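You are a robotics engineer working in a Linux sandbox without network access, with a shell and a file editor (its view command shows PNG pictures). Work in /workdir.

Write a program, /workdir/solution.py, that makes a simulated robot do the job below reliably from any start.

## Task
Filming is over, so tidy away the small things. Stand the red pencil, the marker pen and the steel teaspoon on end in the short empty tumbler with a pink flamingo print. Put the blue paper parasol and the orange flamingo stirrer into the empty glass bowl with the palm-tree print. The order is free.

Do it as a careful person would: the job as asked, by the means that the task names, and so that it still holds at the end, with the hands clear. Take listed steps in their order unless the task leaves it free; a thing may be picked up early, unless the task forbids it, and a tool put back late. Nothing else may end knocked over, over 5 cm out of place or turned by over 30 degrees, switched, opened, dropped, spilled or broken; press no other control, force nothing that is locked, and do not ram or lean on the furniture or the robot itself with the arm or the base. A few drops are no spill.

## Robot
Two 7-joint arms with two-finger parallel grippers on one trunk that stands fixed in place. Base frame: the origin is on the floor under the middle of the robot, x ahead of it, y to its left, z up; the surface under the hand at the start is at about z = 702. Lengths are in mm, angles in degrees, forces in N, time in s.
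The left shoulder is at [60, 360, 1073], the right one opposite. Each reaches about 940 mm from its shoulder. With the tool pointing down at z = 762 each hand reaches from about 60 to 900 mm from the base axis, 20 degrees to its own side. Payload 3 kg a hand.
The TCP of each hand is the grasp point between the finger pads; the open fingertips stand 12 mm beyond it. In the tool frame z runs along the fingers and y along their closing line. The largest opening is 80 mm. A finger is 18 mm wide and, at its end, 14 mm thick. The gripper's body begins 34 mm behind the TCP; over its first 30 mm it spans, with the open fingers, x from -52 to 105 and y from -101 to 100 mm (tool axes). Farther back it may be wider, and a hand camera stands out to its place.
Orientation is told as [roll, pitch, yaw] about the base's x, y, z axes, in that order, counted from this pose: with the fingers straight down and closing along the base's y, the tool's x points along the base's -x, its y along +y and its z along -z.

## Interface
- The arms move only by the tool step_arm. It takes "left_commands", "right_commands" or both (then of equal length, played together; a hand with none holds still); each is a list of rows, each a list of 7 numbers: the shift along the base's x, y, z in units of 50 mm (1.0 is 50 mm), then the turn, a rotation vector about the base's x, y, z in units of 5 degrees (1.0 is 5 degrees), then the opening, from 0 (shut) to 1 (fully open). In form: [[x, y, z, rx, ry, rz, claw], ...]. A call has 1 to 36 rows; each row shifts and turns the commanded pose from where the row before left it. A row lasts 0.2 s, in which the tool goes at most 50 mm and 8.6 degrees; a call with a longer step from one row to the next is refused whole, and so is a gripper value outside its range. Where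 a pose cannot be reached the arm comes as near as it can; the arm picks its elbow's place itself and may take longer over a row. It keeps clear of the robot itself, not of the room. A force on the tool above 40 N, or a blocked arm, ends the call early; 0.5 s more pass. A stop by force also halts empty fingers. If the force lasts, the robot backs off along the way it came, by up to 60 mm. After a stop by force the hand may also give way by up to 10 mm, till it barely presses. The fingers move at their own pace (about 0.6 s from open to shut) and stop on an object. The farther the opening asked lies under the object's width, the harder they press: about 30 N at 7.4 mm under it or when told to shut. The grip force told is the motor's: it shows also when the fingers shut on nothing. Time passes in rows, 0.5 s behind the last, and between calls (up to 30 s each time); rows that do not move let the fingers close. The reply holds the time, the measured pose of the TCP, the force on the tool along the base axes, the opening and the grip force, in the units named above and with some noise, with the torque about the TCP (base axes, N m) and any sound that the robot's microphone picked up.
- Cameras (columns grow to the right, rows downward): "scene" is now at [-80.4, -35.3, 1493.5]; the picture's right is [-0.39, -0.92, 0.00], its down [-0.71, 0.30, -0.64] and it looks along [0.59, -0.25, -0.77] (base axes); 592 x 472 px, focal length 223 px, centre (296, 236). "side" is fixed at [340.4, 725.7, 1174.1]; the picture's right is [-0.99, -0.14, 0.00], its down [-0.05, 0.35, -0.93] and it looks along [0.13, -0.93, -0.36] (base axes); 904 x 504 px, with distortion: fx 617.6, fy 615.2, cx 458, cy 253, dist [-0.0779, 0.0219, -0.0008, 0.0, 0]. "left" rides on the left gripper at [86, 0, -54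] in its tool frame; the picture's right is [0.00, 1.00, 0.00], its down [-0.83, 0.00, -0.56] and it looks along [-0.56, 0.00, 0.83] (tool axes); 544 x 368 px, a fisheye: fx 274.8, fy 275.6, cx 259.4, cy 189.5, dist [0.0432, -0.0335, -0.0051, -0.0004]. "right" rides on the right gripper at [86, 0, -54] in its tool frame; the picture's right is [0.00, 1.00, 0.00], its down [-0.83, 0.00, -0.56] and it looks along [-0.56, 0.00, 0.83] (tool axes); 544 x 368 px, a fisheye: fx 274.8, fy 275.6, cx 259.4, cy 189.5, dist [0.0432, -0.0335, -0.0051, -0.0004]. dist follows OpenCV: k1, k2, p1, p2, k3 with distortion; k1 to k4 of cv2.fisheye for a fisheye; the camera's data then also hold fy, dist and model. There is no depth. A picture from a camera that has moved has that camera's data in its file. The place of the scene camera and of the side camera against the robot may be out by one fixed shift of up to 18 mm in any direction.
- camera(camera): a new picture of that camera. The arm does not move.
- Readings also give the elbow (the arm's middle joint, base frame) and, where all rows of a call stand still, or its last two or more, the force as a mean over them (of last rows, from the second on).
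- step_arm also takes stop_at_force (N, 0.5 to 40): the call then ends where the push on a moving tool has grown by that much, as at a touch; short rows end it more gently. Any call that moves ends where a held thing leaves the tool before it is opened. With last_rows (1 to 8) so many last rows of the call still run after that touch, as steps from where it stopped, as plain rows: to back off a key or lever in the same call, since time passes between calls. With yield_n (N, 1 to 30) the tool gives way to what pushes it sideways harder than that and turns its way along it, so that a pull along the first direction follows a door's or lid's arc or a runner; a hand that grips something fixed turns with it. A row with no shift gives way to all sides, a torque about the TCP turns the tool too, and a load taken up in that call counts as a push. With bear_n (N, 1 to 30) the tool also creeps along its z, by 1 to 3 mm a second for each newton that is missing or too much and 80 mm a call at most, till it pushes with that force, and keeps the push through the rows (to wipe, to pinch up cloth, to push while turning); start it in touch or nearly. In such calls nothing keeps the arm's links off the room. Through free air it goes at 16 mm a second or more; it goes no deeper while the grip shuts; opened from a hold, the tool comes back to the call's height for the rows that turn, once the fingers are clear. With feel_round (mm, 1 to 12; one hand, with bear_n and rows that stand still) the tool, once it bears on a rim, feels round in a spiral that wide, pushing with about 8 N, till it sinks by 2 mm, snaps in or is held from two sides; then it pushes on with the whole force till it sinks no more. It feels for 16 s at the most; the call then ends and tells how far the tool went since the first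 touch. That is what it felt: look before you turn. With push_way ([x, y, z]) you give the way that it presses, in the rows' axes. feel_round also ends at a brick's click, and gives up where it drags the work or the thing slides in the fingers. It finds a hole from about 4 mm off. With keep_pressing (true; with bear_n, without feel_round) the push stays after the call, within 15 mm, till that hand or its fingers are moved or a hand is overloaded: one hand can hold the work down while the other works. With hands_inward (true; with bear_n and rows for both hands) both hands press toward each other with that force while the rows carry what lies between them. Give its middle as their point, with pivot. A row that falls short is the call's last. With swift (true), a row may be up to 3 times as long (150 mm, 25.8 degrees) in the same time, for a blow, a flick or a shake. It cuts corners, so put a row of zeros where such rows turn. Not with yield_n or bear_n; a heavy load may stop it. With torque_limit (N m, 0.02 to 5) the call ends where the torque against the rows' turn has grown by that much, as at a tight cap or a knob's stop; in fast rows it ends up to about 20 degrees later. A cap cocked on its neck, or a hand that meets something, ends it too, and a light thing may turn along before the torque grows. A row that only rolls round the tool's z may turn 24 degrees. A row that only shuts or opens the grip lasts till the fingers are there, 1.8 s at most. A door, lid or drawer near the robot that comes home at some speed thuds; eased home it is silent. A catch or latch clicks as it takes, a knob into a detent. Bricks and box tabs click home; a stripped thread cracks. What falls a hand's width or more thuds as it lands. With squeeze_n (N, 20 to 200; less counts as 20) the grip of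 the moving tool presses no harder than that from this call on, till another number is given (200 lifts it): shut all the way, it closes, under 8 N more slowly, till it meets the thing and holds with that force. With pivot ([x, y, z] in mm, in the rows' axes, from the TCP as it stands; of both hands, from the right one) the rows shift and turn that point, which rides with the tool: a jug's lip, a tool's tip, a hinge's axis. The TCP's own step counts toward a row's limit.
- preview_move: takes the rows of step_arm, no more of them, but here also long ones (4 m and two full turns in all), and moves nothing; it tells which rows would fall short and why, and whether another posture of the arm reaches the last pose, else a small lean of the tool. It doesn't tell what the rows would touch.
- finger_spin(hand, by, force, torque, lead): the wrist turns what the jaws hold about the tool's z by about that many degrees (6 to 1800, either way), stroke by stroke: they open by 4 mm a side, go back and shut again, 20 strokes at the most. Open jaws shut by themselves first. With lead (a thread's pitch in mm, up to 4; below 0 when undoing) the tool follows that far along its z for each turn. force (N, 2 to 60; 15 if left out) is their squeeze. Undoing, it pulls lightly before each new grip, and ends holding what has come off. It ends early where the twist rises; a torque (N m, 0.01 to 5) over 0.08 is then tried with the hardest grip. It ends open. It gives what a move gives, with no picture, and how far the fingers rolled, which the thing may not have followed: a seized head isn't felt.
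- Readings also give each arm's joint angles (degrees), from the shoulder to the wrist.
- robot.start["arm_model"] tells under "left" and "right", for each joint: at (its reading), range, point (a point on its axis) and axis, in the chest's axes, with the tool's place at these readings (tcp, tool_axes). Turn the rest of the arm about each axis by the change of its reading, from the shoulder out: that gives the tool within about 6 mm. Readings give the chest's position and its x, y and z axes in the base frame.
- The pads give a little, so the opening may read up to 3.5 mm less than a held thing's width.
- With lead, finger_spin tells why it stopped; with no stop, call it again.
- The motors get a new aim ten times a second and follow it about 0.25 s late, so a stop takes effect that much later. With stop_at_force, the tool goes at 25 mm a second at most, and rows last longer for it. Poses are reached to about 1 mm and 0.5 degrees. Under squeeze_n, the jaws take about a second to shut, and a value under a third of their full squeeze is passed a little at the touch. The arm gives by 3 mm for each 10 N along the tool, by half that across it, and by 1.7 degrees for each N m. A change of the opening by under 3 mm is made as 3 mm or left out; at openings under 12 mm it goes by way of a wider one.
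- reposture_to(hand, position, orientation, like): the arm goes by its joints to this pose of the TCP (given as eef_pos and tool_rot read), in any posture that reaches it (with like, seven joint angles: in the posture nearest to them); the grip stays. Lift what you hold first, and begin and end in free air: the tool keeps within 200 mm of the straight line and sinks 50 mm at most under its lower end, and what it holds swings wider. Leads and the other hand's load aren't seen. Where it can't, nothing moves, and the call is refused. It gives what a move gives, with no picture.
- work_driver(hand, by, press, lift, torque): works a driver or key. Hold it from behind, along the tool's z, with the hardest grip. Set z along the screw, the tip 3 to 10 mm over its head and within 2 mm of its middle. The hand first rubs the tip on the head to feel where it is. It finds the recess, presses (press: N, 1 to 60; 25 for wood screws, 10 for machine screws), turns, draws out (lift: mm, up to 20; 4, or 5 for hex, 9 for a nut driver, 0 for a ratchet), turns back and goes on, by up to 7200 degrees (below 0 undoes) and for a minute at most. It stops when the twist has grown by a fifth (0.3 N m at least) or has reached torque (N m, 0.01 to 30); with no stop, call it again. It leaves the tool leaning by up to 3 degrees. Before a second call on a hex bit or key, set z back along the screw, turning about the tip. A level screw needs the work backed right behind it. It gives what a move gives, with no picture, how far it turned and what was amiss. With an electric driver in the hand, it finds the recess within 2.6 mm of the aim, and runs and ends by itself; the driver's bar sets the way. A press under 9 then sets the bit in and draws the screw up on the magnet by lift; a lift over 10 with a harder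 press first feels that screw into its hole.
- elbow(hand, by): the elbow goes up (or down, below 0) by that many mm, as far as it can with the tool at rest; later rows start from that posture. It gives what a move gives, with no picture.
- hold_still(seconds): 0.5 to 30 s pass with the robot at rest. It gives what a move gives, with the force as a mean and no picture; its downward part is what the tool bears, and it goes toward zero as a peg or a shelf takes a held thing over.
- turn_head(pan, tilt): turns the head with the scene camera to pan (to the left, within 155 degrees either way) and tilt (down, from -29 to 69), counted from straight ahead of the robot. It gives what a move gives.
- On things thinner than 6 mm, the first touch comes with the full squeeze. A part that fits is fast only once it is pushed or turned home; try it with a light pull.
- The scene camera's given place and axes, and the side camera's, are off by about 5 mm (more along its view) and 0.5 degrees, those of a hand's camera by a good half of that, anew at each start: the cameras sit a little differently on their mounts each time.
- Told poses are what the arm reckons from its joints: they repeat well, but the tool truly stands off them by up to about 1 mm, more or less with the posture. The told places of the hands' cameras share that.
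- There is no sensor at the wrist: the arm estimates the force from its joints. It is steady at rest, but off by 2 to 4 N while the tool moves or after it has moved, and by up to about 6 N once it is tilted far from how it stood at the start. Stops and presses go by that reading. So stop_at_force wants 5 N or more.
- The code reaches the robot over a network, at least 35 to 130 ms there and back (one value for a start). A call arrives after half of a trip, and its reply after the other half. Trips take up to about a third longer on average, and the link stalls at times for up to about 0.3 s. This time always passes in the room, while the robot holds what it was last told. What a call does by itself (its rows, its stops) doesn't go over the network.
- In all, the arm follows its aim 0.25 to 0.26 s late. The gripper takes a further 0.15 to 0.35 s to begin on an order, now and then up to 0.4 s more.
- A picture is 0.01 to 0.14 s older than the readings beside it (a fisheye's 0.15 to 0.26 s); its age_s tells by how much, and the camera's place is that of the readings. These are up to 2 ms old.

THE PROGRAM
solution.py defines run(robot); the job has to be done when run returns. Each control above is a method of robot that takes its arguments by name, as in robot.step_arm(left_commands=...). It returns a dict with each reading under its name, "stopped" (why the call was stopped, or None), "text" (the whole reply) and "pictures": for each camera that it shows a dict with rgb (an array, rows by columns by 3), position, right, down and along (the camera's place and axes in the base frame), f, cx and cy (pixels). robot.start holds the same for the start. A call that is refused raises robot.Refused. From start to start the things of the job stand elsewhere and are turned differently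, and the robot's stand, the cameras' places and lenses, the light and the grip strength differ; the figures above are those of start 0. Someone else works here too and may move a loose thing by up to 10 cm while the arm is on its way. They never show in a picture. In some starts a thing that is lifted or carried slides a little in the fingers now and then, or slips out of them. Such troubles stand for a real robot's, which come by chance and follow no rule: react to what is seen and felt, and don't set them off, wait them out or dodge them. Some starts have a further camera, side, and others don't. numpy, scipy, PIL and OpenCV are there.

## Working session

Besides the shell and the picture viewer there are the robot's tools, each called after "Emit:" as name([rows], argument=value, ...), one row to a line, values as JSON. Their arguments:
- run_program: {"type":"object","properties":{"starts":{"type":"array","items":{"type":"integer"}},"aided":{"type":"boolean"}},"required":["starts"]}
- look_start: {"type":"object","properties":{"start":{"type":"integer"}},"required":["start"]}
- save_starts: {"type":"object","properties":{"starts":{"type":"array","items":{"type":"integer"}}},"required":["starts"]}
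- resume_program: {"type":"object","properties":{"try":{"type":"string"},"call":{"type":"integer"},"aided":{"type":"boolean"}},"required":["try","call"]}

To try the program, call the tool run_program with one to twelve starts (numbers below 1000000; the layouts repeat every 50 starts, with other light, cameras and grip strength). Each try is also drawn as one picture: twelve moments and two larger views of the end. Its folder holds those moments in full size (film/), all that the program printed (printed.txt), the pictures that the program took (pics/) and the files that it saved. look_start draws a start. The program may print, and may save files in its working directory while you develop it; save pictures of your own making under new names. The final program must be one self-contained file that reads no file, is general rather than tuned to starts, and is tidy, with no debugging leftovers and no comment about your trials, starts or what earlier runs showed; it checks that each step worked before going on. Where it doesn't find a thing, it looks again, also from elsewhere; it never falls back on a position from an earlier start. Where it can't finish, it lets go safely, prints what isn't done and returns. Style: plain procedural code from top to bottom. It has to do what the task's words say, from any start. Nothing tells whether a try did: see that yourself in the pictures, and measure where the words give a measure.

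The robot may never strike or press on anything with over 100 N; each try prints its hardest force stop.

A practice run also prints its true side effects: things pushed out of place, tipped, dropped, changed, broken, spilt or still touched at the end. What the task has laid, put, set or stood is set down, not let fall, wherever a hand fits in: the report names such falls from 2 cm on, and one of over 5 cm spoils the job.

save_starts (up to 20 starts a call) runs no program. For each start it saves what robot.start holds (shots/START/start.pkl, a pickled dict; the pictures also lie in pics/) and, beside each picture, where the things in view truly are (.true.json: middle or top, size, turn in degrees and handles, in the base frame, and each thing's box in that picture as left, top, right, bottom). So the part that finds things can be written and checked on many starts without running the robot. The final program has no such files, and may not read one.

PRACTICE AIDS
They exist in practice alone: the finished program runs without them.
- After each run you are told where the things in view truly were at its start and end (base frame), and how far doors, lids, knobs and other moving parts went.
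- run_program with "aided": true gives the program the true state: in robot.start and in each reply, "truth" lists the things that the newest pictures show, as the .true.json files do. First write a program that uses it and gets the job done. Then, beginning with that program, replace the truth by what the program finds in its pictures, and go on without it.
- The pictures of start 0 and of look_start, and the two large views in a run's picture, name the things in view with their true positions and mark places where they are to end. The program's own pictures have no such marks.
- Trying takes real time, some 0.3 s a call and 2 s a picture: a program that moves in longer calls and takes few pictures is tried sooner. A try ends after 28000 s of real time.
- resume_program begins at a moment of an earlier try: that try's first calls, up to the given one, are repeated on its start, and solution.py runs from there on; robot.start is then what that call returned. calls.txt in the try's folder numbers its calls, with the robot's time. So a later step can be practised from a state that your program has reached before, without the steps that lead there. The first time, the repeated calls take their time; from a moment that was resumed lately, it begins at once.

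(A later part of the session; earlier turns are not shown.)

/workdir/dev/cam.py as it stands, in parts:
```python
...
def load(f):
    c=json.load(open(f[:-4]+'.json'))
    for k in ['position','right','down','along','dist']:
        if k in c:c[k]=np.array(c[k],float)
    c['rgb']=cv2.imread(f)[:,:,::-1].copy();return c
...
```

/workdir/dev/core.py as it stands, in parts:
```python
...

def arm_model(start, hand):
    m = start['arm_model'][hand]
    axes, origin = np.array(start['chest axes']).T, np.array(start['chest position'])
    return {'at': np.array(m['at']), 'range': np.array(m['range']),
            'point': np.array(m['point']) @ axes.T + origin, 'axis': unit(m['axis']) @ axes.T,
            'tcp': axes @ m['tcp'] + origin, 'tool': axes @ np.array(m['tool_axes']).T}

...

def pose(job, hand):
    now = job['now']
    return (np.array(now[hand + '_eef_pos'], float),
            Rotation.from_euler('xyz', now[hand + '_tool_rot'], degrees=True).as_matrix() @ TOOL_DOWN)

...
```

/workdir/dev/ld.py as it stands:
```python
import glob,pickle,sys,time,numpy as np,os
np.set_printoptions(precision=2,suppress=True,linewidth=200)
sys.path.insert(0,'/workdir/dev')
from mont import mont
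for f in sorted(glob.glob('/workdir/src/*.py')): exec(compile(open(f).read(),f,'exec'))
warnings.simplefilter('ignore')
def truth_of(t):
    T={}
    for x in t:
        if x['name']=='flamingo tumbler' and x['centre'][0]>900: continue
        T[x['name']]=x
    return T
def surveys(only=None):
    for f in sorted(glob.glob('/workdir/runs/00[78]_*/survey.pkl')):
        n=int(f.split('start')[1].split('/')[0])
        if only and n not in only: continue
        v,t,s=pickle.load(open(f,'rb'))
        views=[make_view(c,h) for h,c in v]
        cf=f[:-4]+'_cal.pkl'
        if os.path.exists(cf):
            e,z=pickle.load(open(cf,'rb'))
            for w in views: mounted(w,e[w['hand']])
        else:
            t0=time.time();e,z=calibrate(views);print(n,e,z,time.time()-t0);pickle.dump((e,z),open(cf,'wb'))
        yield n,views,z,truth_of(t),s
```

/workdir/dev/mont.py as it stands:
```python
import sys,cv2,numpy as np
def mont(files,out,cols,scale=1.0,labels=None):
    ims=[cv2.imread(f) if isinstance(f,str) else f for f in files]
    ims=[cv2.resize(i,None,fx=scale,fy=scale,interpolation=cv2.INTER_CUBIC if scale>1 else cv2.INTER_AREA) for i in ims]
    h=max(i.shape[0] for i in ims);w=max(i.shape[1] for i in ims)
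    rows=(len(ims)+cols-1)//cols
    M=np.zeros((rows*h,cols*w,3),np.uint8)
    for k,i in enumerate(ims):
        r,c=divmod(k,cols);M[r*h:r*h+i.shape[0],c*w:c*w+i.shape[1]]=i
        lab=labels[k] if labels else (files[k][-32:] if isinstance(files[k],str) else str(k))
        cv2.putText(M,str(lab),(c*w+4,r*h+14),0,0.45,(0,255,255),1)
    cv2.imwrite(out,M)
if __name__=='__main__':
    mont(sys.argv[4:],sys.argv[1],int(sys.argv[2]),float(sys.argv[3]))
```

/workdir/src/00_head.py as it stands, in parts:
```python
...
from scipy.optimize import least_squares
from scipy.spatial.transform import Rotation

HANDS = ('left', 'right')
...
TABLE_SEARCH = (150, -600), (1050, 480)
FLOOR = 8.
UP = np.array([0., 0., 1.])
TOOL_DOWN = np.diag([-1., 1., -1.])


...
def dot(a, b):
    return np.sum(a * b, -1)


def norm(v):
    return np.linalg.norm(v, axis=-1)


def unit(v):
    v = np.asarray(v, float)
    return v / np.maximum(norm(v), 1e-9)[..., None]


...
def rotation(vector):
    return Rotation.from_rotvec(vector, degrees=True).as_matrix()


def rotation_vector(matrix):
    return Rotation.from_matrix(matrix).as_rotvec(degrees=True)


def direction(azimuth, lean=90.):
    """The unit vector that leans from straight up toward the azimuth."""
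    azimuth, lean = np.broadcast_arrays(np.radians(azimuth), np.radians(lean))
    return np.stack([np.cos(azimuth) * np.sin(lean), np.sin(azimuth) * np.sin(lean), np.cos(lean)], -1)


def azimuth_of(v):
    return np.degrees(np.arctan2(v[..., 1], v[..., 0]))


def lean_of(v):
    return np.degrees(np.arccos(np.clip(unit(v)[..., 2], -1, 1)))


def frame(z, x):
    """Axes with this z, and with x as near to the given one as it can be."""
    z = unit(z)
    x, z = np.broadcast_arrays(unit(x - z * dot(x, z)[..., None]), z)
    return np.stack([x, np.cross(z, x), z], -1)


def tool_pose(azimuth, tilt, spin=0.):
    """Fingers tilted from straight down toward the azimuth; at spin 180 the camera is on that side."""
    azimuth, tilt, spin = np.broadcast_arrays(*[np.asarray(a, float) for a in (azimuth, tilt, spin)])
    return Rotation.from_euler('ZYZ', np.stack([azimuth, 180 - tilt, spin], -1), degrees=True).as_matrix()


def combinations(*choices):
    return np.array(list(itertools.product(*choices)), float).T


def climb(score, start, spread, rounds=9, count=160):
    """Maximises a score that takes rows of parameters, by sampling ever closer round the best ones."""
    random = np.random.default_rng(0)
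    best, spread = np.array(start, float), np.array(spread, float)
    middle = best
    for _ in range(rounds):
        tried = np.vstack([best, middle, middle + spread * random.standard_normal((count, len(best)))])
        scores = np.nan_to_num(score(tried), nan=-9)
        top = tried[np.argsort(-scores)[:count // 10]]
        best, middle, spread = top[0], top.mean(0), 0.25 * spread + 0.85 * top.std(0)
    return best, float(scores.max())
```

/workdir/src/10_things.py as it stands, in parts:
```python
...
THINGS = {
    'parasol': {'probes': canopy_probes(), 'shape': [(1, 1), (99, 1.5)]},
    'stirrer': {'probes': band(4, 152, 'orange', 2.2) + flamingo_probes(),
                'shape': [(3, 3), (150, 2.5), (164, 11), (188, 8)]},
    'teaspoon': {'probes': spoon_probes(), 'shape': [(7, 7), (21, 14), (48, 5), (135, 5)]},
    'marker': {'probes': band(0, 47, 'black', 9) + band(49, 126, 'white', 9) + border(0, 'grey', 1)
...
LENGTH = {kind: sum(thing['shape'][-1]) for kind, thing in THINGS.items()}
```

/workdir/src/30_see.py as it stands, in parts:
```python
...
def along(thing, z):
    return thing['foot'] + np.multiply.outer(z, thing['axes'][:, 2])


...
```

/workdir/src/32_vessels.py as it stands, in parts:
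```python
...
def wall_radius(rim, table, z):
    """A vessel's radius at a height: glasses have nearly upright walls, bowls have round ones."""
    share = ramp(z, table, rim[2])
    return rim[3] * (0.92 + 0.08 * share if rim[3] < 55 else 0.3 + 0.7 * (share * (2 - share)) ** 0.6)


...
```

View /workdir/view/a.png

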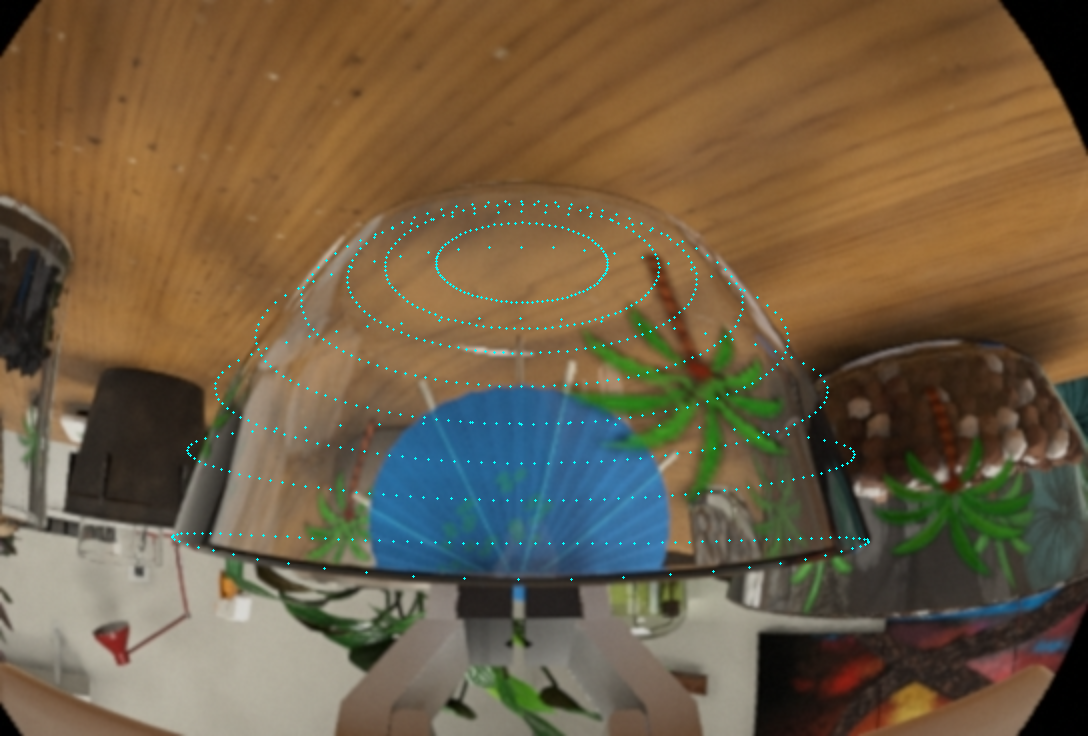

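```bash
cd /workdir && python3 - <<'E'
s=open('src/32_vessels.py').read()
s=s.replace("    return rim[3] * (0.92 + 0.08 * share if rim[3] < 55 else 0.3 + 0.7 * (share * (2 - share)) ** 0.6)\n",
"""    if rim[3] < 55:
        return rim[3] * (0.92 + 0.08 * share)
    return rim[3] * np.interp(share, [0, 0.12, 0.25, 0.4, 0.6, 1], [0.47, 0.6, 0.71, 0.8, 0.885, 1])
""")
open('src/32_vessels.py','w').write(s)
c=open('dev/core.py').read()
a=c.index('def arm_model');b=c.index('def pose(')
open('src/40_arms.py','w').write('''# ---------------------------------------------------------------- the arms' reach and room

def arm_model(start, hand):
    model = start['arm_model'][hand]
    axes, origin = np.array(start['chest axes']).T, np.array(start['chest position'])
    return {'at': np.array(model['at']), 'range': np.array(model['range']),
            'point': np.array(model['point']) @ axes.T + origin, 'axis': unit(model['axis']) @ axes.T,
            'tcp': axes @ model['tcp'] + origin, 'tool': axes @ np.array(model['tool_axes']).T}


def forward(arm, q):
    """For rows of joint angles: the tool's place and axes, and each joint's place and axis."""
    turn, shift = np.tile(np.eye(3), (len(q), 1, 1)), np.zeros((len(q), 3))
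    points, axes = [], []
    for j in range(7):
        points.append(turn @ arm['point'][j] + shift)
        axes.append(turn @ arm['axis'][j])
        turn = turn @ rotation(np.outer(q[:, j] - arm['at'][j], arm['axis'][j]))
        shift = points[-1] - turn @ arm['point'][j]
    return turn @ arm['tcp'] + shift, turn @ arm['tool'], np.stack(points, 1), np.stack(axes, 1)


def inverse(arm, p, R, seed=None):
    """Joint angles for rows of tool poses, and how awkward each is: infinitely, if it is out of reach."""
    low, high = arm['range'][:, 0] + 5, arm['range'][:, 1] - 5
    low[3] = 30
    if seed is None:
        q = np.tile([0., 40, 0, 95, 0, 45, 0], (len(p), 1))
        q[:, 0] = azimuth_of(p - arm['point'][0]) * np.sign(arm['axis'][0, 2])
        _, R1, _, axes = forward(arm, q)
        twist = R1.transpose(0, 2, 1) @ R
        roll = np.degrees(np.arctan2(twist[:, 1, 0] - twist[:, 0, 1], twist[:, 0, 0] + twist[:, 1, 1]))
        q[:, 6] = roll * dot(axes[:, 6], R1[:, :, 2])
        low[6], high[6] = -720, 720
    else:
        q = np.array(np.broadcast_to(seed, (len(p), 7)))
    for step in range(40):
        if step == 18 and seed is None:
            middle = arm['range'][6].mean()
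            q[:, 6] = (q[:, 6] - middle + 180) % 360 + middle - 180
            low[6], high[6] = arm['range'][6] + [5, -5]
        p1, R1, points, axes = forward(arm, q)
        miss = np.hstack([p - p1, 200 * np.radians(rotation_vector(R @ R1.transpose(0, 2, 1)))])
        ease = np.where((q <= low) | (q >= high), 0.3, 1) * [1, 1, 0.5, 1, 1, 1, 1]
        J = np.concatenate([np.cross(axes, p1[:, None] - points), 200 * axes], 2) * ease[..., None]
        change = np.degrees(J @ np.linalg.solve(J.transpose(0, 2, 1) @ J + 60 * np.eye(6), miss[..., None]))[..., 0] * ease
        q = np.clip(q + change / np.maximum(1, np.abs(change).max(1, keepdims=True) / 15), low, high)
    awkward = (1.5 * np.exp(-np.minimum(q - low, high - q) / 10).sum(1) + (q[:, 2] / 50) ** 2 + (q[:, 4] / 110) ** 4)
    return q, np.where(norm(miss) < 1, awkward, np.inf)


def hand_balls(gap):
    """The hand as balls (x, y, z, radius) in the tool's axes; the six finger balls come first."""
    return np.array([(0, side * (gap / 2 + out), z, r) for side in (-1, 1)
                     for out, z, r in ((7, 3, 10), (11, -12, 12), (16, -26, 13))]
                    + [(x, y, -46, 13) for x in (-10, 10) for y in range(-88, 89, 16)]
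                    + [(0, y, -76, 32) for y in range(-69, 70, 23)]
                    + [(-36, 0, -56, 20), (-36, 0, -72, 20), (86, 0, -61, 24), (60, 0, -82, 18), (40, 0, -92, 16),
                       (0, 0, -130, 55), (0, 0, -170, 50), (0, 0, -207, 50)]
                    + [(*(60 * direction(a)[:2]), -128, 25) for a in range(0, 360, 45)], float)


def thing_balls(kind):
    shape = np.array(THINGS[kind]['shape'], float)
    z = np.linspace(shape[0, 0], shape[-1, 0], int(LENGTH[kind] / 6))
    balls = [(0, 0, height, np.interp(height, *shape.T)) for height in z]
    if kind == 'parasol':
        balls += [(*(r * direction(a)[:2]), 93 - r / 3, 4) for r in (10, 20, 30) for a in range(0, 360, 450 // r)]
    return np.array(balls)


def placed(balls, p, R):
    """Balls given in the axes R at p, in the base frame; p and R may be rows."""
    centres = np.asarray(p)[..., None, :] + balls[:, :3] @ np.swapaxes(R, -1, -2)
    return np.concatenate([centres, np.broadcast_to(balls[:, 3:], centres.shape[:-1] + (1,))], -1)


def link_balls(arm, q):
    """The forearm and the wrist as balls."""
    points = forward(arm, q)[2]
    centres = [points[:, 3] + share * (points[:, 4] - points[:, 3]) for share in np.linspace(0, 1, 7)] + [points[:, 6]]
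    return np.concatenate([np.stack(centres, 1), np.full((len(q), len(centres), 1), 65.)], -1)


def gaps_to(balls, others):
    distance, nearest = cKDTree(others[:, :3]).query(balls[..., :3], distance_upper_bound=220)
    return np.minimum(distance - np.append(others[:, 3], 0)[nearest], 150) - balls[..., 3]


def room(job, balls, without=None, on_table=0):
    """For each row of balls, its least gap to anything known; the first on_table balls may touch the table."""
    x, z, radius = balls[..., 0], balls[..., 2], balls[..., 3]
    gaps = z - job['table'] - radius
    gaps[..., :on_table] = 100
    gaps = np.minimum(gaps, np.hypot((x - PLATFORM[0]).clip(0), (z - PLATFORM[1]).clip(0)) - radius)
    for name, rim in job['rims'].items():
        beside = norm(balls[..., :2] - rim[:2]) - wall_radius(rim, job['table'], z)
        beside = np.abs(beside + 1.5) - 1.5 if name in ('tumbler', 'bowl', 'glass') else beside
        gaps = np.minimum(gaps, np.hypot(beside.clip(0), (z - rim[2]).clip(0)) - radius)
    others = [placed(thing_balls(kind), thing['foot'], thing['axes'])
              for kind, thing in job['things'].items() if kind != without]
    for group in others + [job['leaves']]:
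        if len(group):
            gaps = np.minimum(gaps, gaps_to(balls, group))
    return gaps.min(-1)


def tightness(gap, least=2., scale=9.):
    """A cost that grows as a gap shrinks, and is infinite under the least gap."""
    return np.where(gap < least, np.inf, 4 * np.exp(-(gap - least).clip(0) / scale))
''')
s=open('src/00_head.py').read()
s=s.replace("from scipy.spatial.transform","from scipy.spatial import cKDTree\nfrom scipy.spatial.transform")
s=s.replace("FLOOR = 8.\n","FLOOR = 8.\nPLATFORM = 180., 745.\nCAMERA = np.array([86., 0., -54.])\n")
s=s[:s.index("\n\ndef climb(")]
open('src/00_head.py','w').write(s)
s=open('src/10_things.py').read()
s+='''
# Where each thing may be gripped: z, the width there, the height over its axis as it lies, and a cost.
GRIPS = {
    'parasol': [(35, 2, 0, 2)],
    'stirrer': [(164.5, 20, 0, 0.3), (140, 4.5, 0, 1)],
    'teaspoon': [(126, 9.5, -4.5, 0.2), (114, 8.5, -4, 0), (102, 7.5, -1.5, 0.2), (80, 6, 2, 0.5), (60, 5, 4.5, 0.5),
                 (22, 29, 0, 1)],
    'marker': [(118, 18, 0, 0), (105, 18, 0, 0.3), (70, 18, 0, 0.5), (20, 18, 0, 0.3)],
    'pencil': [(138, 7.4, 0, 0), (122, 7.4, 0, 0.2), (86, 7.4, 0, 0.5), (45, 7.4, 0, 0.2), (28, 7.4, 0, 0.2)],
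}
GOAL = {'parasol': 'bowl', 'stirrer': 'bowl', 'teaspoon': 'tumbler', 'marker': 'tumbler', 'pencil': 'tumbler'}
'''
open('src/10_things.py','w').write(s)
E
cat > src/50_plan.py <<'E'
# ---------------------------------------------------------------- planning a grip and a place

def pick_rows(table, rows):
    return {name: column[rows] for name, column in table.items()}


def add_reach(job, hand, poses, count):
    """Keeps the cheapest poses that the arm reaches, also at their offsets, with the awkwardness in their cost."""
    arm, order = job['arms'][hand], np.argsort(poses['cost'])[:count]
    poses = pick_rows(poses, order[np.isfinite(poses['cost'][order])])
    if len(poses['cost']):
        poses['q'], awkward = inverse(arm, poses['p'], poses['R'])
        poses['cost'] = poses['cost'] + awkward + tightness(room(job, link_balls(arm, poses['q'])), 5, 15)
        poses = pick_rows(poses, np.isfinite(poses['cost']))
    for name in ('before', 'after'):
        if name in poses and len(poses['cost']):
            poses['cost'] = poses['cost'] + 0.3 * inverse(arm, poses['p'] + poses[name], poses['R'], poses['q'])[1]
    order = np.argsort(poses['cost'])
    return pick_rows(poses, order[np.isfinite(poses['cost'][order])])


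def grip_axes(axis, side, tilt, flip):
    """Fingers that close across an axis, come from that side and tilt toward the foot; flip -1 turns the camera away."""
    cos, sin = np.cos(np.radians(tilt))[:, None], np.sin(np.radians(tilt))[:, None]
    return frame(-side * cos - axis * sin, flip[:, None] * (side * sin - axis * cos))


def grips(job, thing):
    """The ways to take hold of a thing that have room for the hand, as columns."""
    kind, axis, lying = thing['kind'], thing['axes'][:, 2], thing['where'] == 'table'
    spots = GRIPS[kind] + [(106.5, 2.5, 0, 0)] * (kind == 'parasol')
    rolls, skews = ((0, -10, 10, -20, 20), (0, -20, 20, -40, 40, -55, 55)) if lying else (range(-180, 180, 10), (0,))
    tilts = (-45, -35, -25, -12, 0, 12, 25, 35, 45, 60) + (75, 82, 90) * (kind == 'parasol')
    spot, tilt, flip, roll, skew = combinations(range(len(spots)), tilts, (1, -1), rolls, skews)
    z, width, height, cost = np.array(spots, float)[spot.astype(int)].T
    knob = z > LENGTH[kind]
    side = rotation(np.outer(roll, axis)) @ unit(UP - axis * axis[2] + [1e-3, 0, 0])
    straight = grip_axes(axis, side, tilt, flip)
    R = rotation(side * skew[:, None]) @ straight
    if kind == 'stirrer' and not lying:
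        flat = np.abs(R[:, :, 1] @ thing['axes'][:, 1])
        width = np.where(width > 10, np.where(flat > 0.7, 6, width), width)
        cost = cost + (z > 150) * 8 * flat ** 2 * (1 - flat ** 2)
    gap = np.where(knob, 16, (width + 20 + 18 * np.abs(np.sin(np.radians(skew)))) / np.cos(np.radians(skew))).round()
    p = along(thing, z) + lying * height[:, None] * UP - np.where(knob, 0, 2)[:, None] * R[:, :, 2]
    tips = 12 * -R[:, 2, 2] + 9 * np.abs(R[:, 2, 0]) + (gap / 2 + 12) * np.abs(R[:, 2, 1])
    raised = (job['table'] + tips - p[:, 2]).clip(0) / (-R[:, 2, 2]).clip(0.2)
    p = p - raised[:, None] * R[:, :, 2]
    bite = (along(thing, z)[:, 2] + height - job['table']) - (gap + width + 24) / 2 * np.abs(R[:, 2, 1])
    cost = cost + np.where(knob, ((90 - tilt) / 14) ** 2, (tilt / np.where(raised > 5, 38, 55)) ** 4)
    cost = cost + (skew / 22) ** 2 + (R[:, 2, 1] / (0.2 if lying else 0.7)) ** 2
    cost[(bite < 1.5) | (gap > 78) | (knob != (tilt > 65)) | (R[:, 2, 2] > -0.2)] = np.inf
    rise = LENGTH[kind] if kind == 'parasol' else max(rim[2] for rim in job['rims'].values()) - thing['foot'][2] + 30
    lift = 100 * unit(UP - 0.5 * R[:, :, 2]) if lying or lean_of(axis) > 45 else np.tile(rise * axis, (len(p), 1))
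    found = pick_rows({'p': p, 'R': R, 'straight': straight, 'gap': gap, 'width': width, 'z': z, 'tilt': tilt, 'flip': flip,
                       'touch': raised > 0, 'before': -60 * R[:, :, 2], 'after': lift, 'cost': cost}, cost < 14)
    for gap in set(found['gap']):
        rows = found['gap'] == gap
        gaps = [room(job, placed(hand_balls(gap), found['p'][rows] + share * found['before'][rows], found['R'][rows]), kind, 6)
                for share in (0, 0.5)]
        found['cost'][rows] += tightness(np.min(gaps, 0), 2, 6)
    return found


def hold_of(thing, p, R):
    """A thing's pose in the axes of a tool at p, R."""
    return {'kind': thing['kind'], 'foot': (thing['foot'] - p) @ R, 'axes': R.T @ thing['axes']}


def held_balls(hold):
    return placed(thing_balls(hold['kind']), hold['foot'], hold['axes'])


def stances(job, kind):
    """Good poses for a thing in its vessel: its lower end, the way up along it, and a cost."""
    rim, floor = job['rims'][GOAL[kind]], job['table'] + FLOOR
    leans, backs, sideways = {'parasol': ((25, 35, 45, 55), (30,), (0,)), 'stirrer': ((55,), (40,), (0, -18, 18))}.get(
        kind, ((4, 10, 16, 22), (-8, 0, 8, 15), (0, -12, 12)))
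    azimuth, lean, back, aside = combinations(range(0, 360, 15), leans, backs, sideways)
    ends = [*rim[:2], floor + 1] - direction(azimuth) * back[:, None] + direction(azimuth + 90) * aside[:, None]
    ways = direction(azimuth, lean)
    balls = placed(thing_balls(kind), ends, frame(ways, direction(azimuth + 90)))
    alone = {**job, 'table': job['table'], 'things': {}, 'leaves': []}
    wall = np.min([room(alone, balls[:, 2:] + [0, 0, rise, 0], on_table=99) for rise in (0, 30, 60)], 0)
    crowd = np.min([room({**job, 'rims': {}}, balls + [0, 0, rise, 0], kind, 99) for rise in (0, 20, 40)], 0)
    cost = 0.5 * tightness(wall, 1, 4) + 0.6 * tightness(crowd, -12, 8)
    cost = cost + {'parasol': (55 - lean) / 25, 'stirrer': np.abs(aside) / 40}.get(kind, (22 - lean) / 60)
    best = np.arange(len(cost)).reshape(-1, len(backs) * len(sideways))
    best = best[np.arange(len(best)), cost[best].argmin(1)]
    best = best[np.isfinite(cost[best])]
    return ends[best], ways[best], cost[best]


def places_in_vessel(job, hand, hold, options):
    """Tool poses that put the held thing into its vessel, the best first."""
    kind, (ends, ways, cost) = hold['kind'], options
    end, way = hold['foot'], hold['axes'][:, 2]
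    if kind in ('pencil', 'marker') and -end @ way < LENGTH[kind] / 2:
        end, way = end + LENGTH[kind] * way, -way
    stance, roll = combinations(range(len(ends)), range(0, 360, 20))
    stance = stance.astype(int)
    R = rotation(ways[stance] * roll[:, None]) @ frame(ways, UP)[stance] @ frame(way, [1, 0, 0.3]).T
    p, tilt = ends[stance] - R @ end, lean_of(-R[:, :, 2])
    rise = job['rims'][GOAL[kind]][2] + 40 - job['table']
    found = {'p': p, 'R': R, 'before': np.tile(rise * UP, (len(p), 1)), 'after': -50 * R[:, :, 2],
             'cost': cost[stance] + (tilt / 65) ** 4 + (R[:, 2, 1] / 0.5) ** 2}
    found = pick_rows(found, found['cost'] < 8)
    found['cost'] += tightness(room(job, placed(hand_balls(hold['gap']), found['p'], found['R']), kind), 3, 8)
    return add_reach(job, hand, found, 500)


def places_on_table(job, hand, thing, p, R):
    """Tool poses that lay a thing down as it lies now, but on a free spot within easy reach of both arms."""
    kind, middle = thing['kind'], along(thing, LENGTH[thing['kind']] / 2)
    x, y, turn = combinations(np.arange(380, 701, 40), np.arange(-200, 201, 40), range(-180, 180, 30))
    spots, turns = np.stack([x, y, np.full_like(x, middle[2])], 1), rotation(np.outer(turn, UP))
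    p, R = spots + turns @ (p - middle), turns @ R
    balls = placed(thing_balls(kind), spots + turns @ (thing['foot'] - middle), turns @ thing['axes'])
    inward = (turns @ thing['axes'][:, 2])[:, 0]
    cost = (tightness(room(job, balls, kind, 999), 15, 40) + 0.5 * inward + np.abs(turn) / 180
            + norm(spots[:, :2] - [520, 0]) / 200 + tightness(room(job, placed(hand_balls(40), p, R), kind, 6), 5))
    cost[job['on_table'].find_simplex(spots[:, :2]) < 0] = np.inf
    return add_reach(job, hand, {'p': p, 'R': R, 'before': np.tile(90 * UP, (len(p), 1)), 'after': -50 * R[:, :, 2],
                                 'cost': cost}, 300)


def plan_move(job, thing):
    """The best hand and grip to bring a thing to its vessel, or else to a handier spot on the table."""
    found, options, plans = grips(job, thing), stances(job, thing['kind']), []
    for hand in HANDS:
        reached, seen = add_reach(job, hand, found, 2500), set()
        for row in range(len(reached['cost'])):
            grip = {**pick_rows(reached, row), 'hand': hand}
            grip['hold'] = {**hold_of(thing, grip['p'], grip['straight']), 'gap': grip['width'] + 14}
            if row == 0 and thing['where'] == 'table':
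                plans.append({**grip, 'total': grip['cost'] + 6 + 3 * job['shifts'][thing['kind']], 'goal': 'table'})
            family = grip['z'], grip['tilt'], grip['flip']
            low_grip = min(grip['z'], LENGTH[thing['kind']] - grip['z']) > 55 or (grip['z'] < 100 and thing['kind'] in ('teaspoon', 'parasol'))
            if family in seen or low_grip or len(seen) >= 10 or grip['cost'] > min([9] + [plan['total'] for plan in plans]) - 1:
                continue
            seen.add(family)
            places = places_in_vessel(job, hand, grip['hold'], options)
            if len(places['cost']):
                plans.append({**grip, 'total': grip['cost'] + places['cost'][0], 'goal': GOAL[thing['kind']], 'place': pick_rows(places, 0)})
    return min(plans, key=lambda plan: plan['total'], default=None)
E
sed -i 's/import cKDTree/import Delaunay, cKDTree/' src/00_head.py
cat > dev/t_p.py <<'E'
import sys,json;sys.path.insert(0,'dev')
from ld import *
import collections
def truth_job(s):
    T={}
    for f in glob.glob(f'/workdir/shots/{s}/pics/*.true.json'):
        d=json.load(open(f));T.update(truth_of(d if isinstance(d,list) else d['things']))
    st=pickle.load(open(f'/workdir/shots/{s}/start.pkl','rb'))
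    sh=T['big palm-print bowl']['centre'][1]+206;S=np.array([0,sh,0.])
    job={'table':702.,'arms':{h:arm_model(st,h) for h in HANDS},'things':{},'shifts':collections.Counter()}
    job['rims']={'tumbler':np.r_[T['flamingo tumbler']['centre'][:2],787,35.5],'bowl':np.r_[T['medium palm-print bowl']['centre'][:2],783,85],'glass':np.array([879,20+sh,862,31]),
       1:np.array([310,-180+sh,775,72]),2:np.array([330,-340+sh,775,72]),3:np.array([470,-350+sh,787,36]),4:np.array([850,-206+sh,815,113])}
    job['leaves']=np.array([[740+120*np.cos(a),-470+sh+120*np.sin(a),z,28] for a in np.arange(0,6.3,.4) for z in (800,860)])
    for k,n,h in (('pencil','pencil',705.5),('marker','marker pen',711),('teaspoon','teaspoon',709)):
        d=-direction(T[n]['yaw']);job['things'][k]={'kind':k,'foot':np.r_[T[n]['centre'][:2],h]-d*LENGTH[k]/2,'axes':frame(d,np.cross(UP,d)),'where':'table'}
    for k,pt,z,a,x in (('parasol',[851,17,869],93.5,[-.435,-.04,.9],[0,1,0]),('stirrer',[891,47,874],164.5,[0,.26,.96],[0,1,0]),('straw',[924,16,937],230,[.29,-.02,.96],[0,1,0])):
        job['things'][k]={'kind':k,'foot':pt+S-z*unit(a),'axes':frame(a,np.array(x,float)),'where':'glass'}
    return job
if __name__=='__main__':
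  for s in map(int,sys.argv[1:]):
    job=truth_job(s)
    for k in GOAL:
        t0=time.time();pl=plan_move(job,job['things'][k])
        if pl is None: print(s,k,'NONE');job['things'].pop(k);continue
        sk=norm(rotation_vector(pl['R']@pl['straight'].T))
        print(s,k[:4],pl['hand'][0],pl['goal'][:4],'%.1f/%.1f z%d t%d f%d sk%d ro%.2f'%(pl['cost'],pl['total'],pl['z'],pl['tilt'],pl['flip'],sk,pl['R'][2,1]),pl['q'].round().astype(int),end=' ')
        if 'place' in pl:
            P=pl['place'];h=pl['hold'];th={'kind':k,'foot':P['p']+P['R']@h['foot'],'axes':P['R']@h['axes'],'where':GOAL[k]}
            print('| tilt %d az %d lean %d laz %d'%(lean_of(-P['R'][:,2]),azimuth_of(P['R'][:,2]),lean_of(th['axes'][:,2]),azimuth_of(th['axes'][:,2])),P['q'].round().astype(int),end=' ')
            if k=='parasol':
                a=azimuth_of(th['axes'][:,2]);th['axes']=frame(direction(a,70),UP)
            job['things'][k]=th
        else: job['things'].pop(k)
        print('%.0fs'%(time.time()-t0))
E
python3 dev/t_p.py 0 3 4 9 29 21 14
```

```text
0 para r bowl 2.3/3.9 z106 t90 f1 sk0 ro0.00 [ 25  60  -3  62 -10  34  26] | tilt 25 az -90 lean 24 laz 90 [ 18  31  -8 118 -32  41 -33] 3s
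0 stir l bowl 5.4/7.0 z164 t45 f1 sk0 ro-0.25 [19 73 11 51 12  5 -8] | tilt 9 az -29 lean 54 laz 150 [  54   62   -1   63   -4   46 -154] 1s
0 teas r tumb 3.2/5.6 z114 t12 f-1 sk0 ro0.00 [ 20  69   3  64  10  41 -62] | tilt 56 az -90 lean 21 laz -90 [ 37  50 -10  87 -40  80 -41] 2s
0 mark r tumb 1.3/6.7 z20 t-12 f1 sk0 ro-0.00 [  43   41    0  116    1   35 -177] | tilt 68 az -66 lean 170 laz 135 [ 47  47 -15 100 -61  71 -42] 7s
0 penc l tumb 1.2/4.7 z122 t25 f1 sk0 ro-0.00 [ 61  37  -2 124  -9  44 -11] | tilt 67 az -105 lean 10 laz 149 [  16   62   20   72   64   56 -135] 5s
3 para l bowl 2.5/3.9 z106 t90 f1 sk0 ro0.00 [ 28  63  -5  54 -14  41  41] | tilt 25 az 30 lean 24 laz -149 [ 61  48  -8  89 -28  45 -74] 4s
3 stir l bowl 5.3/6.8 z164 t35 f1 sk0 ro-0.26 [ 23  70  -4  63  -1 -11  22] | tilt 0 az -174 lean 54 laz 165 [  54   36    0  108    0   36 -141] 1s
3 teaspoon NONE
3 mark r tumb 1.6/2.8 z118 t25 f1 sk0 ro0.17 [ 60  37   0 122   1  48 -21] | tilt 48 az 89 lean 15 laz 90 [  22   61   18   70   50   35 -100] 5s
3 penc r tumb 0.7/4.6 z28 t-12 f-1 sk0 ro-0.00 [  59   51   -5  101  -13   20 -122] | tilt 67 az 113 lean 157 laz 0 [  16   65   17   64   59   68 -143] 7s
4 para l bowl 2.7/4.1 z106 t82 f-1 sk0 ro-0.00 [  30   60   -8   63  -22   30 -131] | tilt 26 az -44 lean 35 laz 135 [49 61 -1 74 -3 18  6] 4s
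4 stir l bowl 5.3/7.0 z164 t45 f1 sk0 ro-0.25 [ 12  68  17  62  17   1 -19] | tilt 9 az 0 lean 54 laz 180 [  56   62   -2   62   -8   51 -120] 1s
4 teas l tabl 4.0/10.0 z60 t25 f1 sk20 ro0.16 [  17   84   -8   42  -16   29 -117] 1s
4 mark r tumb 1.3/2.4 z20 t-25 f-1 sk0 ro0.00 [40 51  0 94  2 60  3] | tilt 48 az 149 lean 163 laz -29 [  10   48    7   85   28   85 -147] 7s
4 penc l tumb 0.9/3.3 z138 t25 f1 sk0 ro0.00 [ 19  31   5 137  19  35  14] | tilt 49 az -110 lean 21 laz -59 [ 21  53  15  79  50  52 -96] 6s
9 para l bowl 2.3/3.9 z106 t90 f-1 sk0 ro0.00 [ 25  57  -5  66 -14  35  38] | tilt 25 az -15 lean 25 laz 165 [  52   58   -7   76  -18   27 -130] 2s
9 stir l bowl 5.5/7.0 z164 t35 f-1 sk0 ro0.26 [  14   66    6   70    0  -15 -169] | tilt 0 az -165 lean 54 laz 119 [ 44  50   0  83   0  47 -16] 1s
9 teas l tabl 3.9/9.9 z22 t-12 f1 sk20 ro-0.00 [  2  75   1  54   3  39 -15] 1s
9 mark l tumb 1.0/2.2 z118 t25 f1 sk0 ro0.00 [29 63  3 71 11 68 26] | tilt 48 az -105 lean 15 laz -105 [  -8   55   11   76   41   71 -127] 4s
9 penc l tumb 0.6/4.3 z28 t-12 f-1 sk0 ro-0.00 [ 34  43  -3 113 -11  33 -36] | tilt 77 az -95 lean 175 laz 164 [ -19   61   15   72   59   86 -128] 6s
29 para l bowl 2.3/3.8 z106 t90 f1 sk0 ro0.00 [ 25  57  -5  66 -14  35  38] | tilt 25 az 44 lean 25 laz -135 [ 59  47  -7  89 -25  51 -63] 2s
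29 stir l bowl 5.4/6.9 z164 t35 f1 sk0 ro-0.26 [ 14  66   6  70   0 -15  11] | tilt 0 az -174 lean 54 laz 165 [  52   33    0  114    0   33 -142] 1s
29 teas l tabl 2.8/8.8 z60 t-12 f1 sk0 ro0.17 [  3  81   4  42  10  46 -89] 1s
29 mark r tumb 0.9/2.5 z118 t25 f1 sk0 ro0.00 [ 58  47  -1 102  -5  55  -8] | tilt 48 az 44 lean 15 laz 44 [ 35  75   9  54   8   3 -20] 6s
29 penc l tumb 0.8/3.3 z138 t25 f1 sk0 ro-0.00 [ 27  37   1 124   4  44   4] | tilt 49 az -84 lean 21 laz -135 [  -7   41   16  101   58   46 -143] 8s
21 para l bowl 2.7/4.1 z106 t82 f-1 sk0 ro-0.00 [  30   60   -8   63  -22   30 -131] | tilt 26 az -44 lean 35 laz 135 [49 61 -1 74 -3 18  6] 4s
21 stir l bowl 5.3/7.0 z164 t45 f1 sk0 ro-0.25 [ 12  68  17  62  17   1 -19] | tilt 9 az 0 lean 54 laz 180 [  56   62   -2   62   -8   51 -120] 1s
21 teas r tumb 1.2/1.9 z126 t25 f1 sk0 ro-0.00 [  49   70   -5   70  -10   17 -153] | tilt 43 az 150 lean 21 laz 150 [  14   42    7   94   28   76 -144] 5s
21 mark r tumb 5.5/8.1 z118 t35 f1 sk40 ro-0.13 [ 46  39   1 120   3  62  13] | tilt 53 az 147 lean 4 laz -149 [  10   50    7   82   32   88 -148] 5s
21 penc l tumb 0.6/4.4 z138 t12 f-1 sk0 ro-0.00 [ 21  42   1 123   1   3  -3] | tilt 67 az 36 lean 21 laz -30 [ 66  58 -17  77 -60  68 -72] 6s
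14 para r bowl 2.3/3.8 z106 t90 f-1 sk0 ro0.00 [ 25  60  -3  62 -10  34  26] | tilt 25 az -135 lean 24 laz 45 [ 28  42  -2  95  -7  67 -15] 3s
14 stir l bowl 5.1/6.7 z164 t35 f1 sk0 ro-0.25 [17 77 15 51  1 -8 -1] | tilt 0 az 157 lean 54 laz 165 [  47   38    0  106    0   37 -148] 1s
14 teas l tabl 1.8/7.8 z22 t-12 f-1 sk0 ro-0.00 [  26   68   -3   67   -8   36 -134] 1s
14 mark r tumb 2.3/4.5 z118 t12 f1 sk0 ro0.17 [ 66  28  -3 146 -10  22 -50] | tilt 62 az 135 lean 15 laz 135 [  26   61   14   70   51   75 -127] 5s
14 penc r tumb 0.8/3.3 z138 t25 f1 sk0 ro0.00 [66 52  0 92  0 61  0] | tilt 64 az 126 lean 4 laz 44 [  21   54   15   80   57   70 -124] 6s
```

```bash
cd /workdir && cat > dev/t_3.py <<'E'
import sys;sys.path.insert(0,'dev')
from t_p import *
import ld
job=truth_job(3);job['things'].pop('parasol');job['things'].pop('stirrer');th=job['things']['teaspoon']
rs=np.random.default_rng(0);n=6000
az,tilt,spin=rs.uniform(-90,70,n),rs.uniform(10,65,n),rs.uniform(0,360,n)
R=tool_pose(az,tilt,spin)
for z in (134,120,100):
  for gap in (0,40):
    p=np.tile(along(th,z),(n,1));p[:,2]=702+12*-R[:,2,2]+9*abs(R[:,2,0])+(gap/2+12)*abs(R[:,2,1])
    c=room(job,placed(hand_balls(gap),p,R),'teaspoon',6);ok=c>2
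    q,a=inverse(job['arms']['left'],p[ok],R[ok]);g=np.isfinite(a)
    print(z,gap,ok.sum(),g.sum())
    yaw=(azimuth_of(R[ok][g][:,:,1])-143+90)%180-90
    M=np.c_[az[ok][g],tilt[ok][g],spin[ok][g],c[ok][g],yaw,R[ok][g][:,2,1],q[g][:,3]]
    print(M[np.argsort(-M[:,3])[:3]]);print(M[np.argsort(abs(M[:,4])+100*abs(M[:,5]))[:3]])
E
python3 dev/t_3.py
```

```text
134 0 425 93
[[-49.56  33.48 164.19  21.45 -89.26   0.15  36.37]
 [-40.77  28.11  38.    15.29  51.66   0.29  33.52]
 [-29.14  28.53  43.4   12.67  58.14   0.33  41.13]]
[[-38.94  27.08 265.99   4.09   2.57  -0.45  30.03]
 [-32.44  26.28 270.27   5.25   4.26  -0.44  33.11]
 [-31.34  26.5  271.3    4.66   4.21  -0.45  34.76]]
134 40 566 173
[[-49.56  33.48 164.19  21.1  -89.26   0.15  37.98]
 [-40.77  28.11  38.    16.9   51.66   0.29  37.  ]
 [-39.8   28.43  51.59  16.82  39.24   0.37  39.28]]
[[-38.94  27.08 265.99   7.43   2.57  -0.45  36.87]
 [-32.44  26.28 270.27   5.11   4.26  -0.44  38.21]
 [-31.34  26.5  271.3    4.52   4.21  -0.45  39.26]]
120 0 607 74
[[-38.43  31.3  178.28  22.38 -89.97   0.02  31.59]
 [-31.3   31.75 183.46  18.56 -87.24  -0.03  38.84]
 [-48.03  39.22 181.8   15.86  77.57  -0.02  36.32]]
[[-11.57  28.63 282.18   2.21  11.62  -0.47  35.52]
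 [-58.81  50.93 184.32   2.66  65.46  -0.06  30.  ]
 [-54.18  41.07 177.5   13.89  74.71   0.03  30.  ]]
120 40 783 172
[[-38.43  31.3  178.28  22.5  -89.97   0.02  31.92]
 [-29.14  28.53  43.4   18.95  58.14   0.33  36.93]
 [-31.3   31.75 183.46  18.79 -87.24  -0.03  39.14]]
[[-20.78  26.2  279.58   9.3    5.56  -0.44  32.35]
 [-26.2   29.6  280.06  10.11  -0.73  -0.49  41.23]
 [-19.58  25.93 280.01   7.78   6.31  -0.43  30.84]]
100 0 984 48
[[-29.7   37.8  186.49  18.12 -87.83  -0.07  36.6 ]
 [-19.7   33.52 203.64  18.02  87.25  -0.22  32.8 ]
 [-34.47  36.11 174.8   17.75 -83.26   0.05  30.87]]
[[-14.77  32.07 305.14   2.84 -17.49  -0.43  30.  ]
 [-22.55  46.68 181.64   7.26 -76.67  -0.02  41.94]
 [-25.71  37.83 179.68  11.1  -78.47   0.    38.14]]
100 40 1237 144
[[-29.7   37.8  186.49  19.09 -87.83  -0.07  37.44]
 [-19.7   33.52 203.64  18.66  87.25  -0.22  36.15]
 [-37.51  36.72 170.81  18.29 -83.12   0.1   31.53]]
[[ -7.01  31.69 116.41   9.77  -0.28   0.47  35.19]
 [  2.82  35.01 306.26   7.18  -2.03  -0.46  37.52]
 [-14.    30.02 114.13  11.44  -4.36   0.46  30.08]]
```

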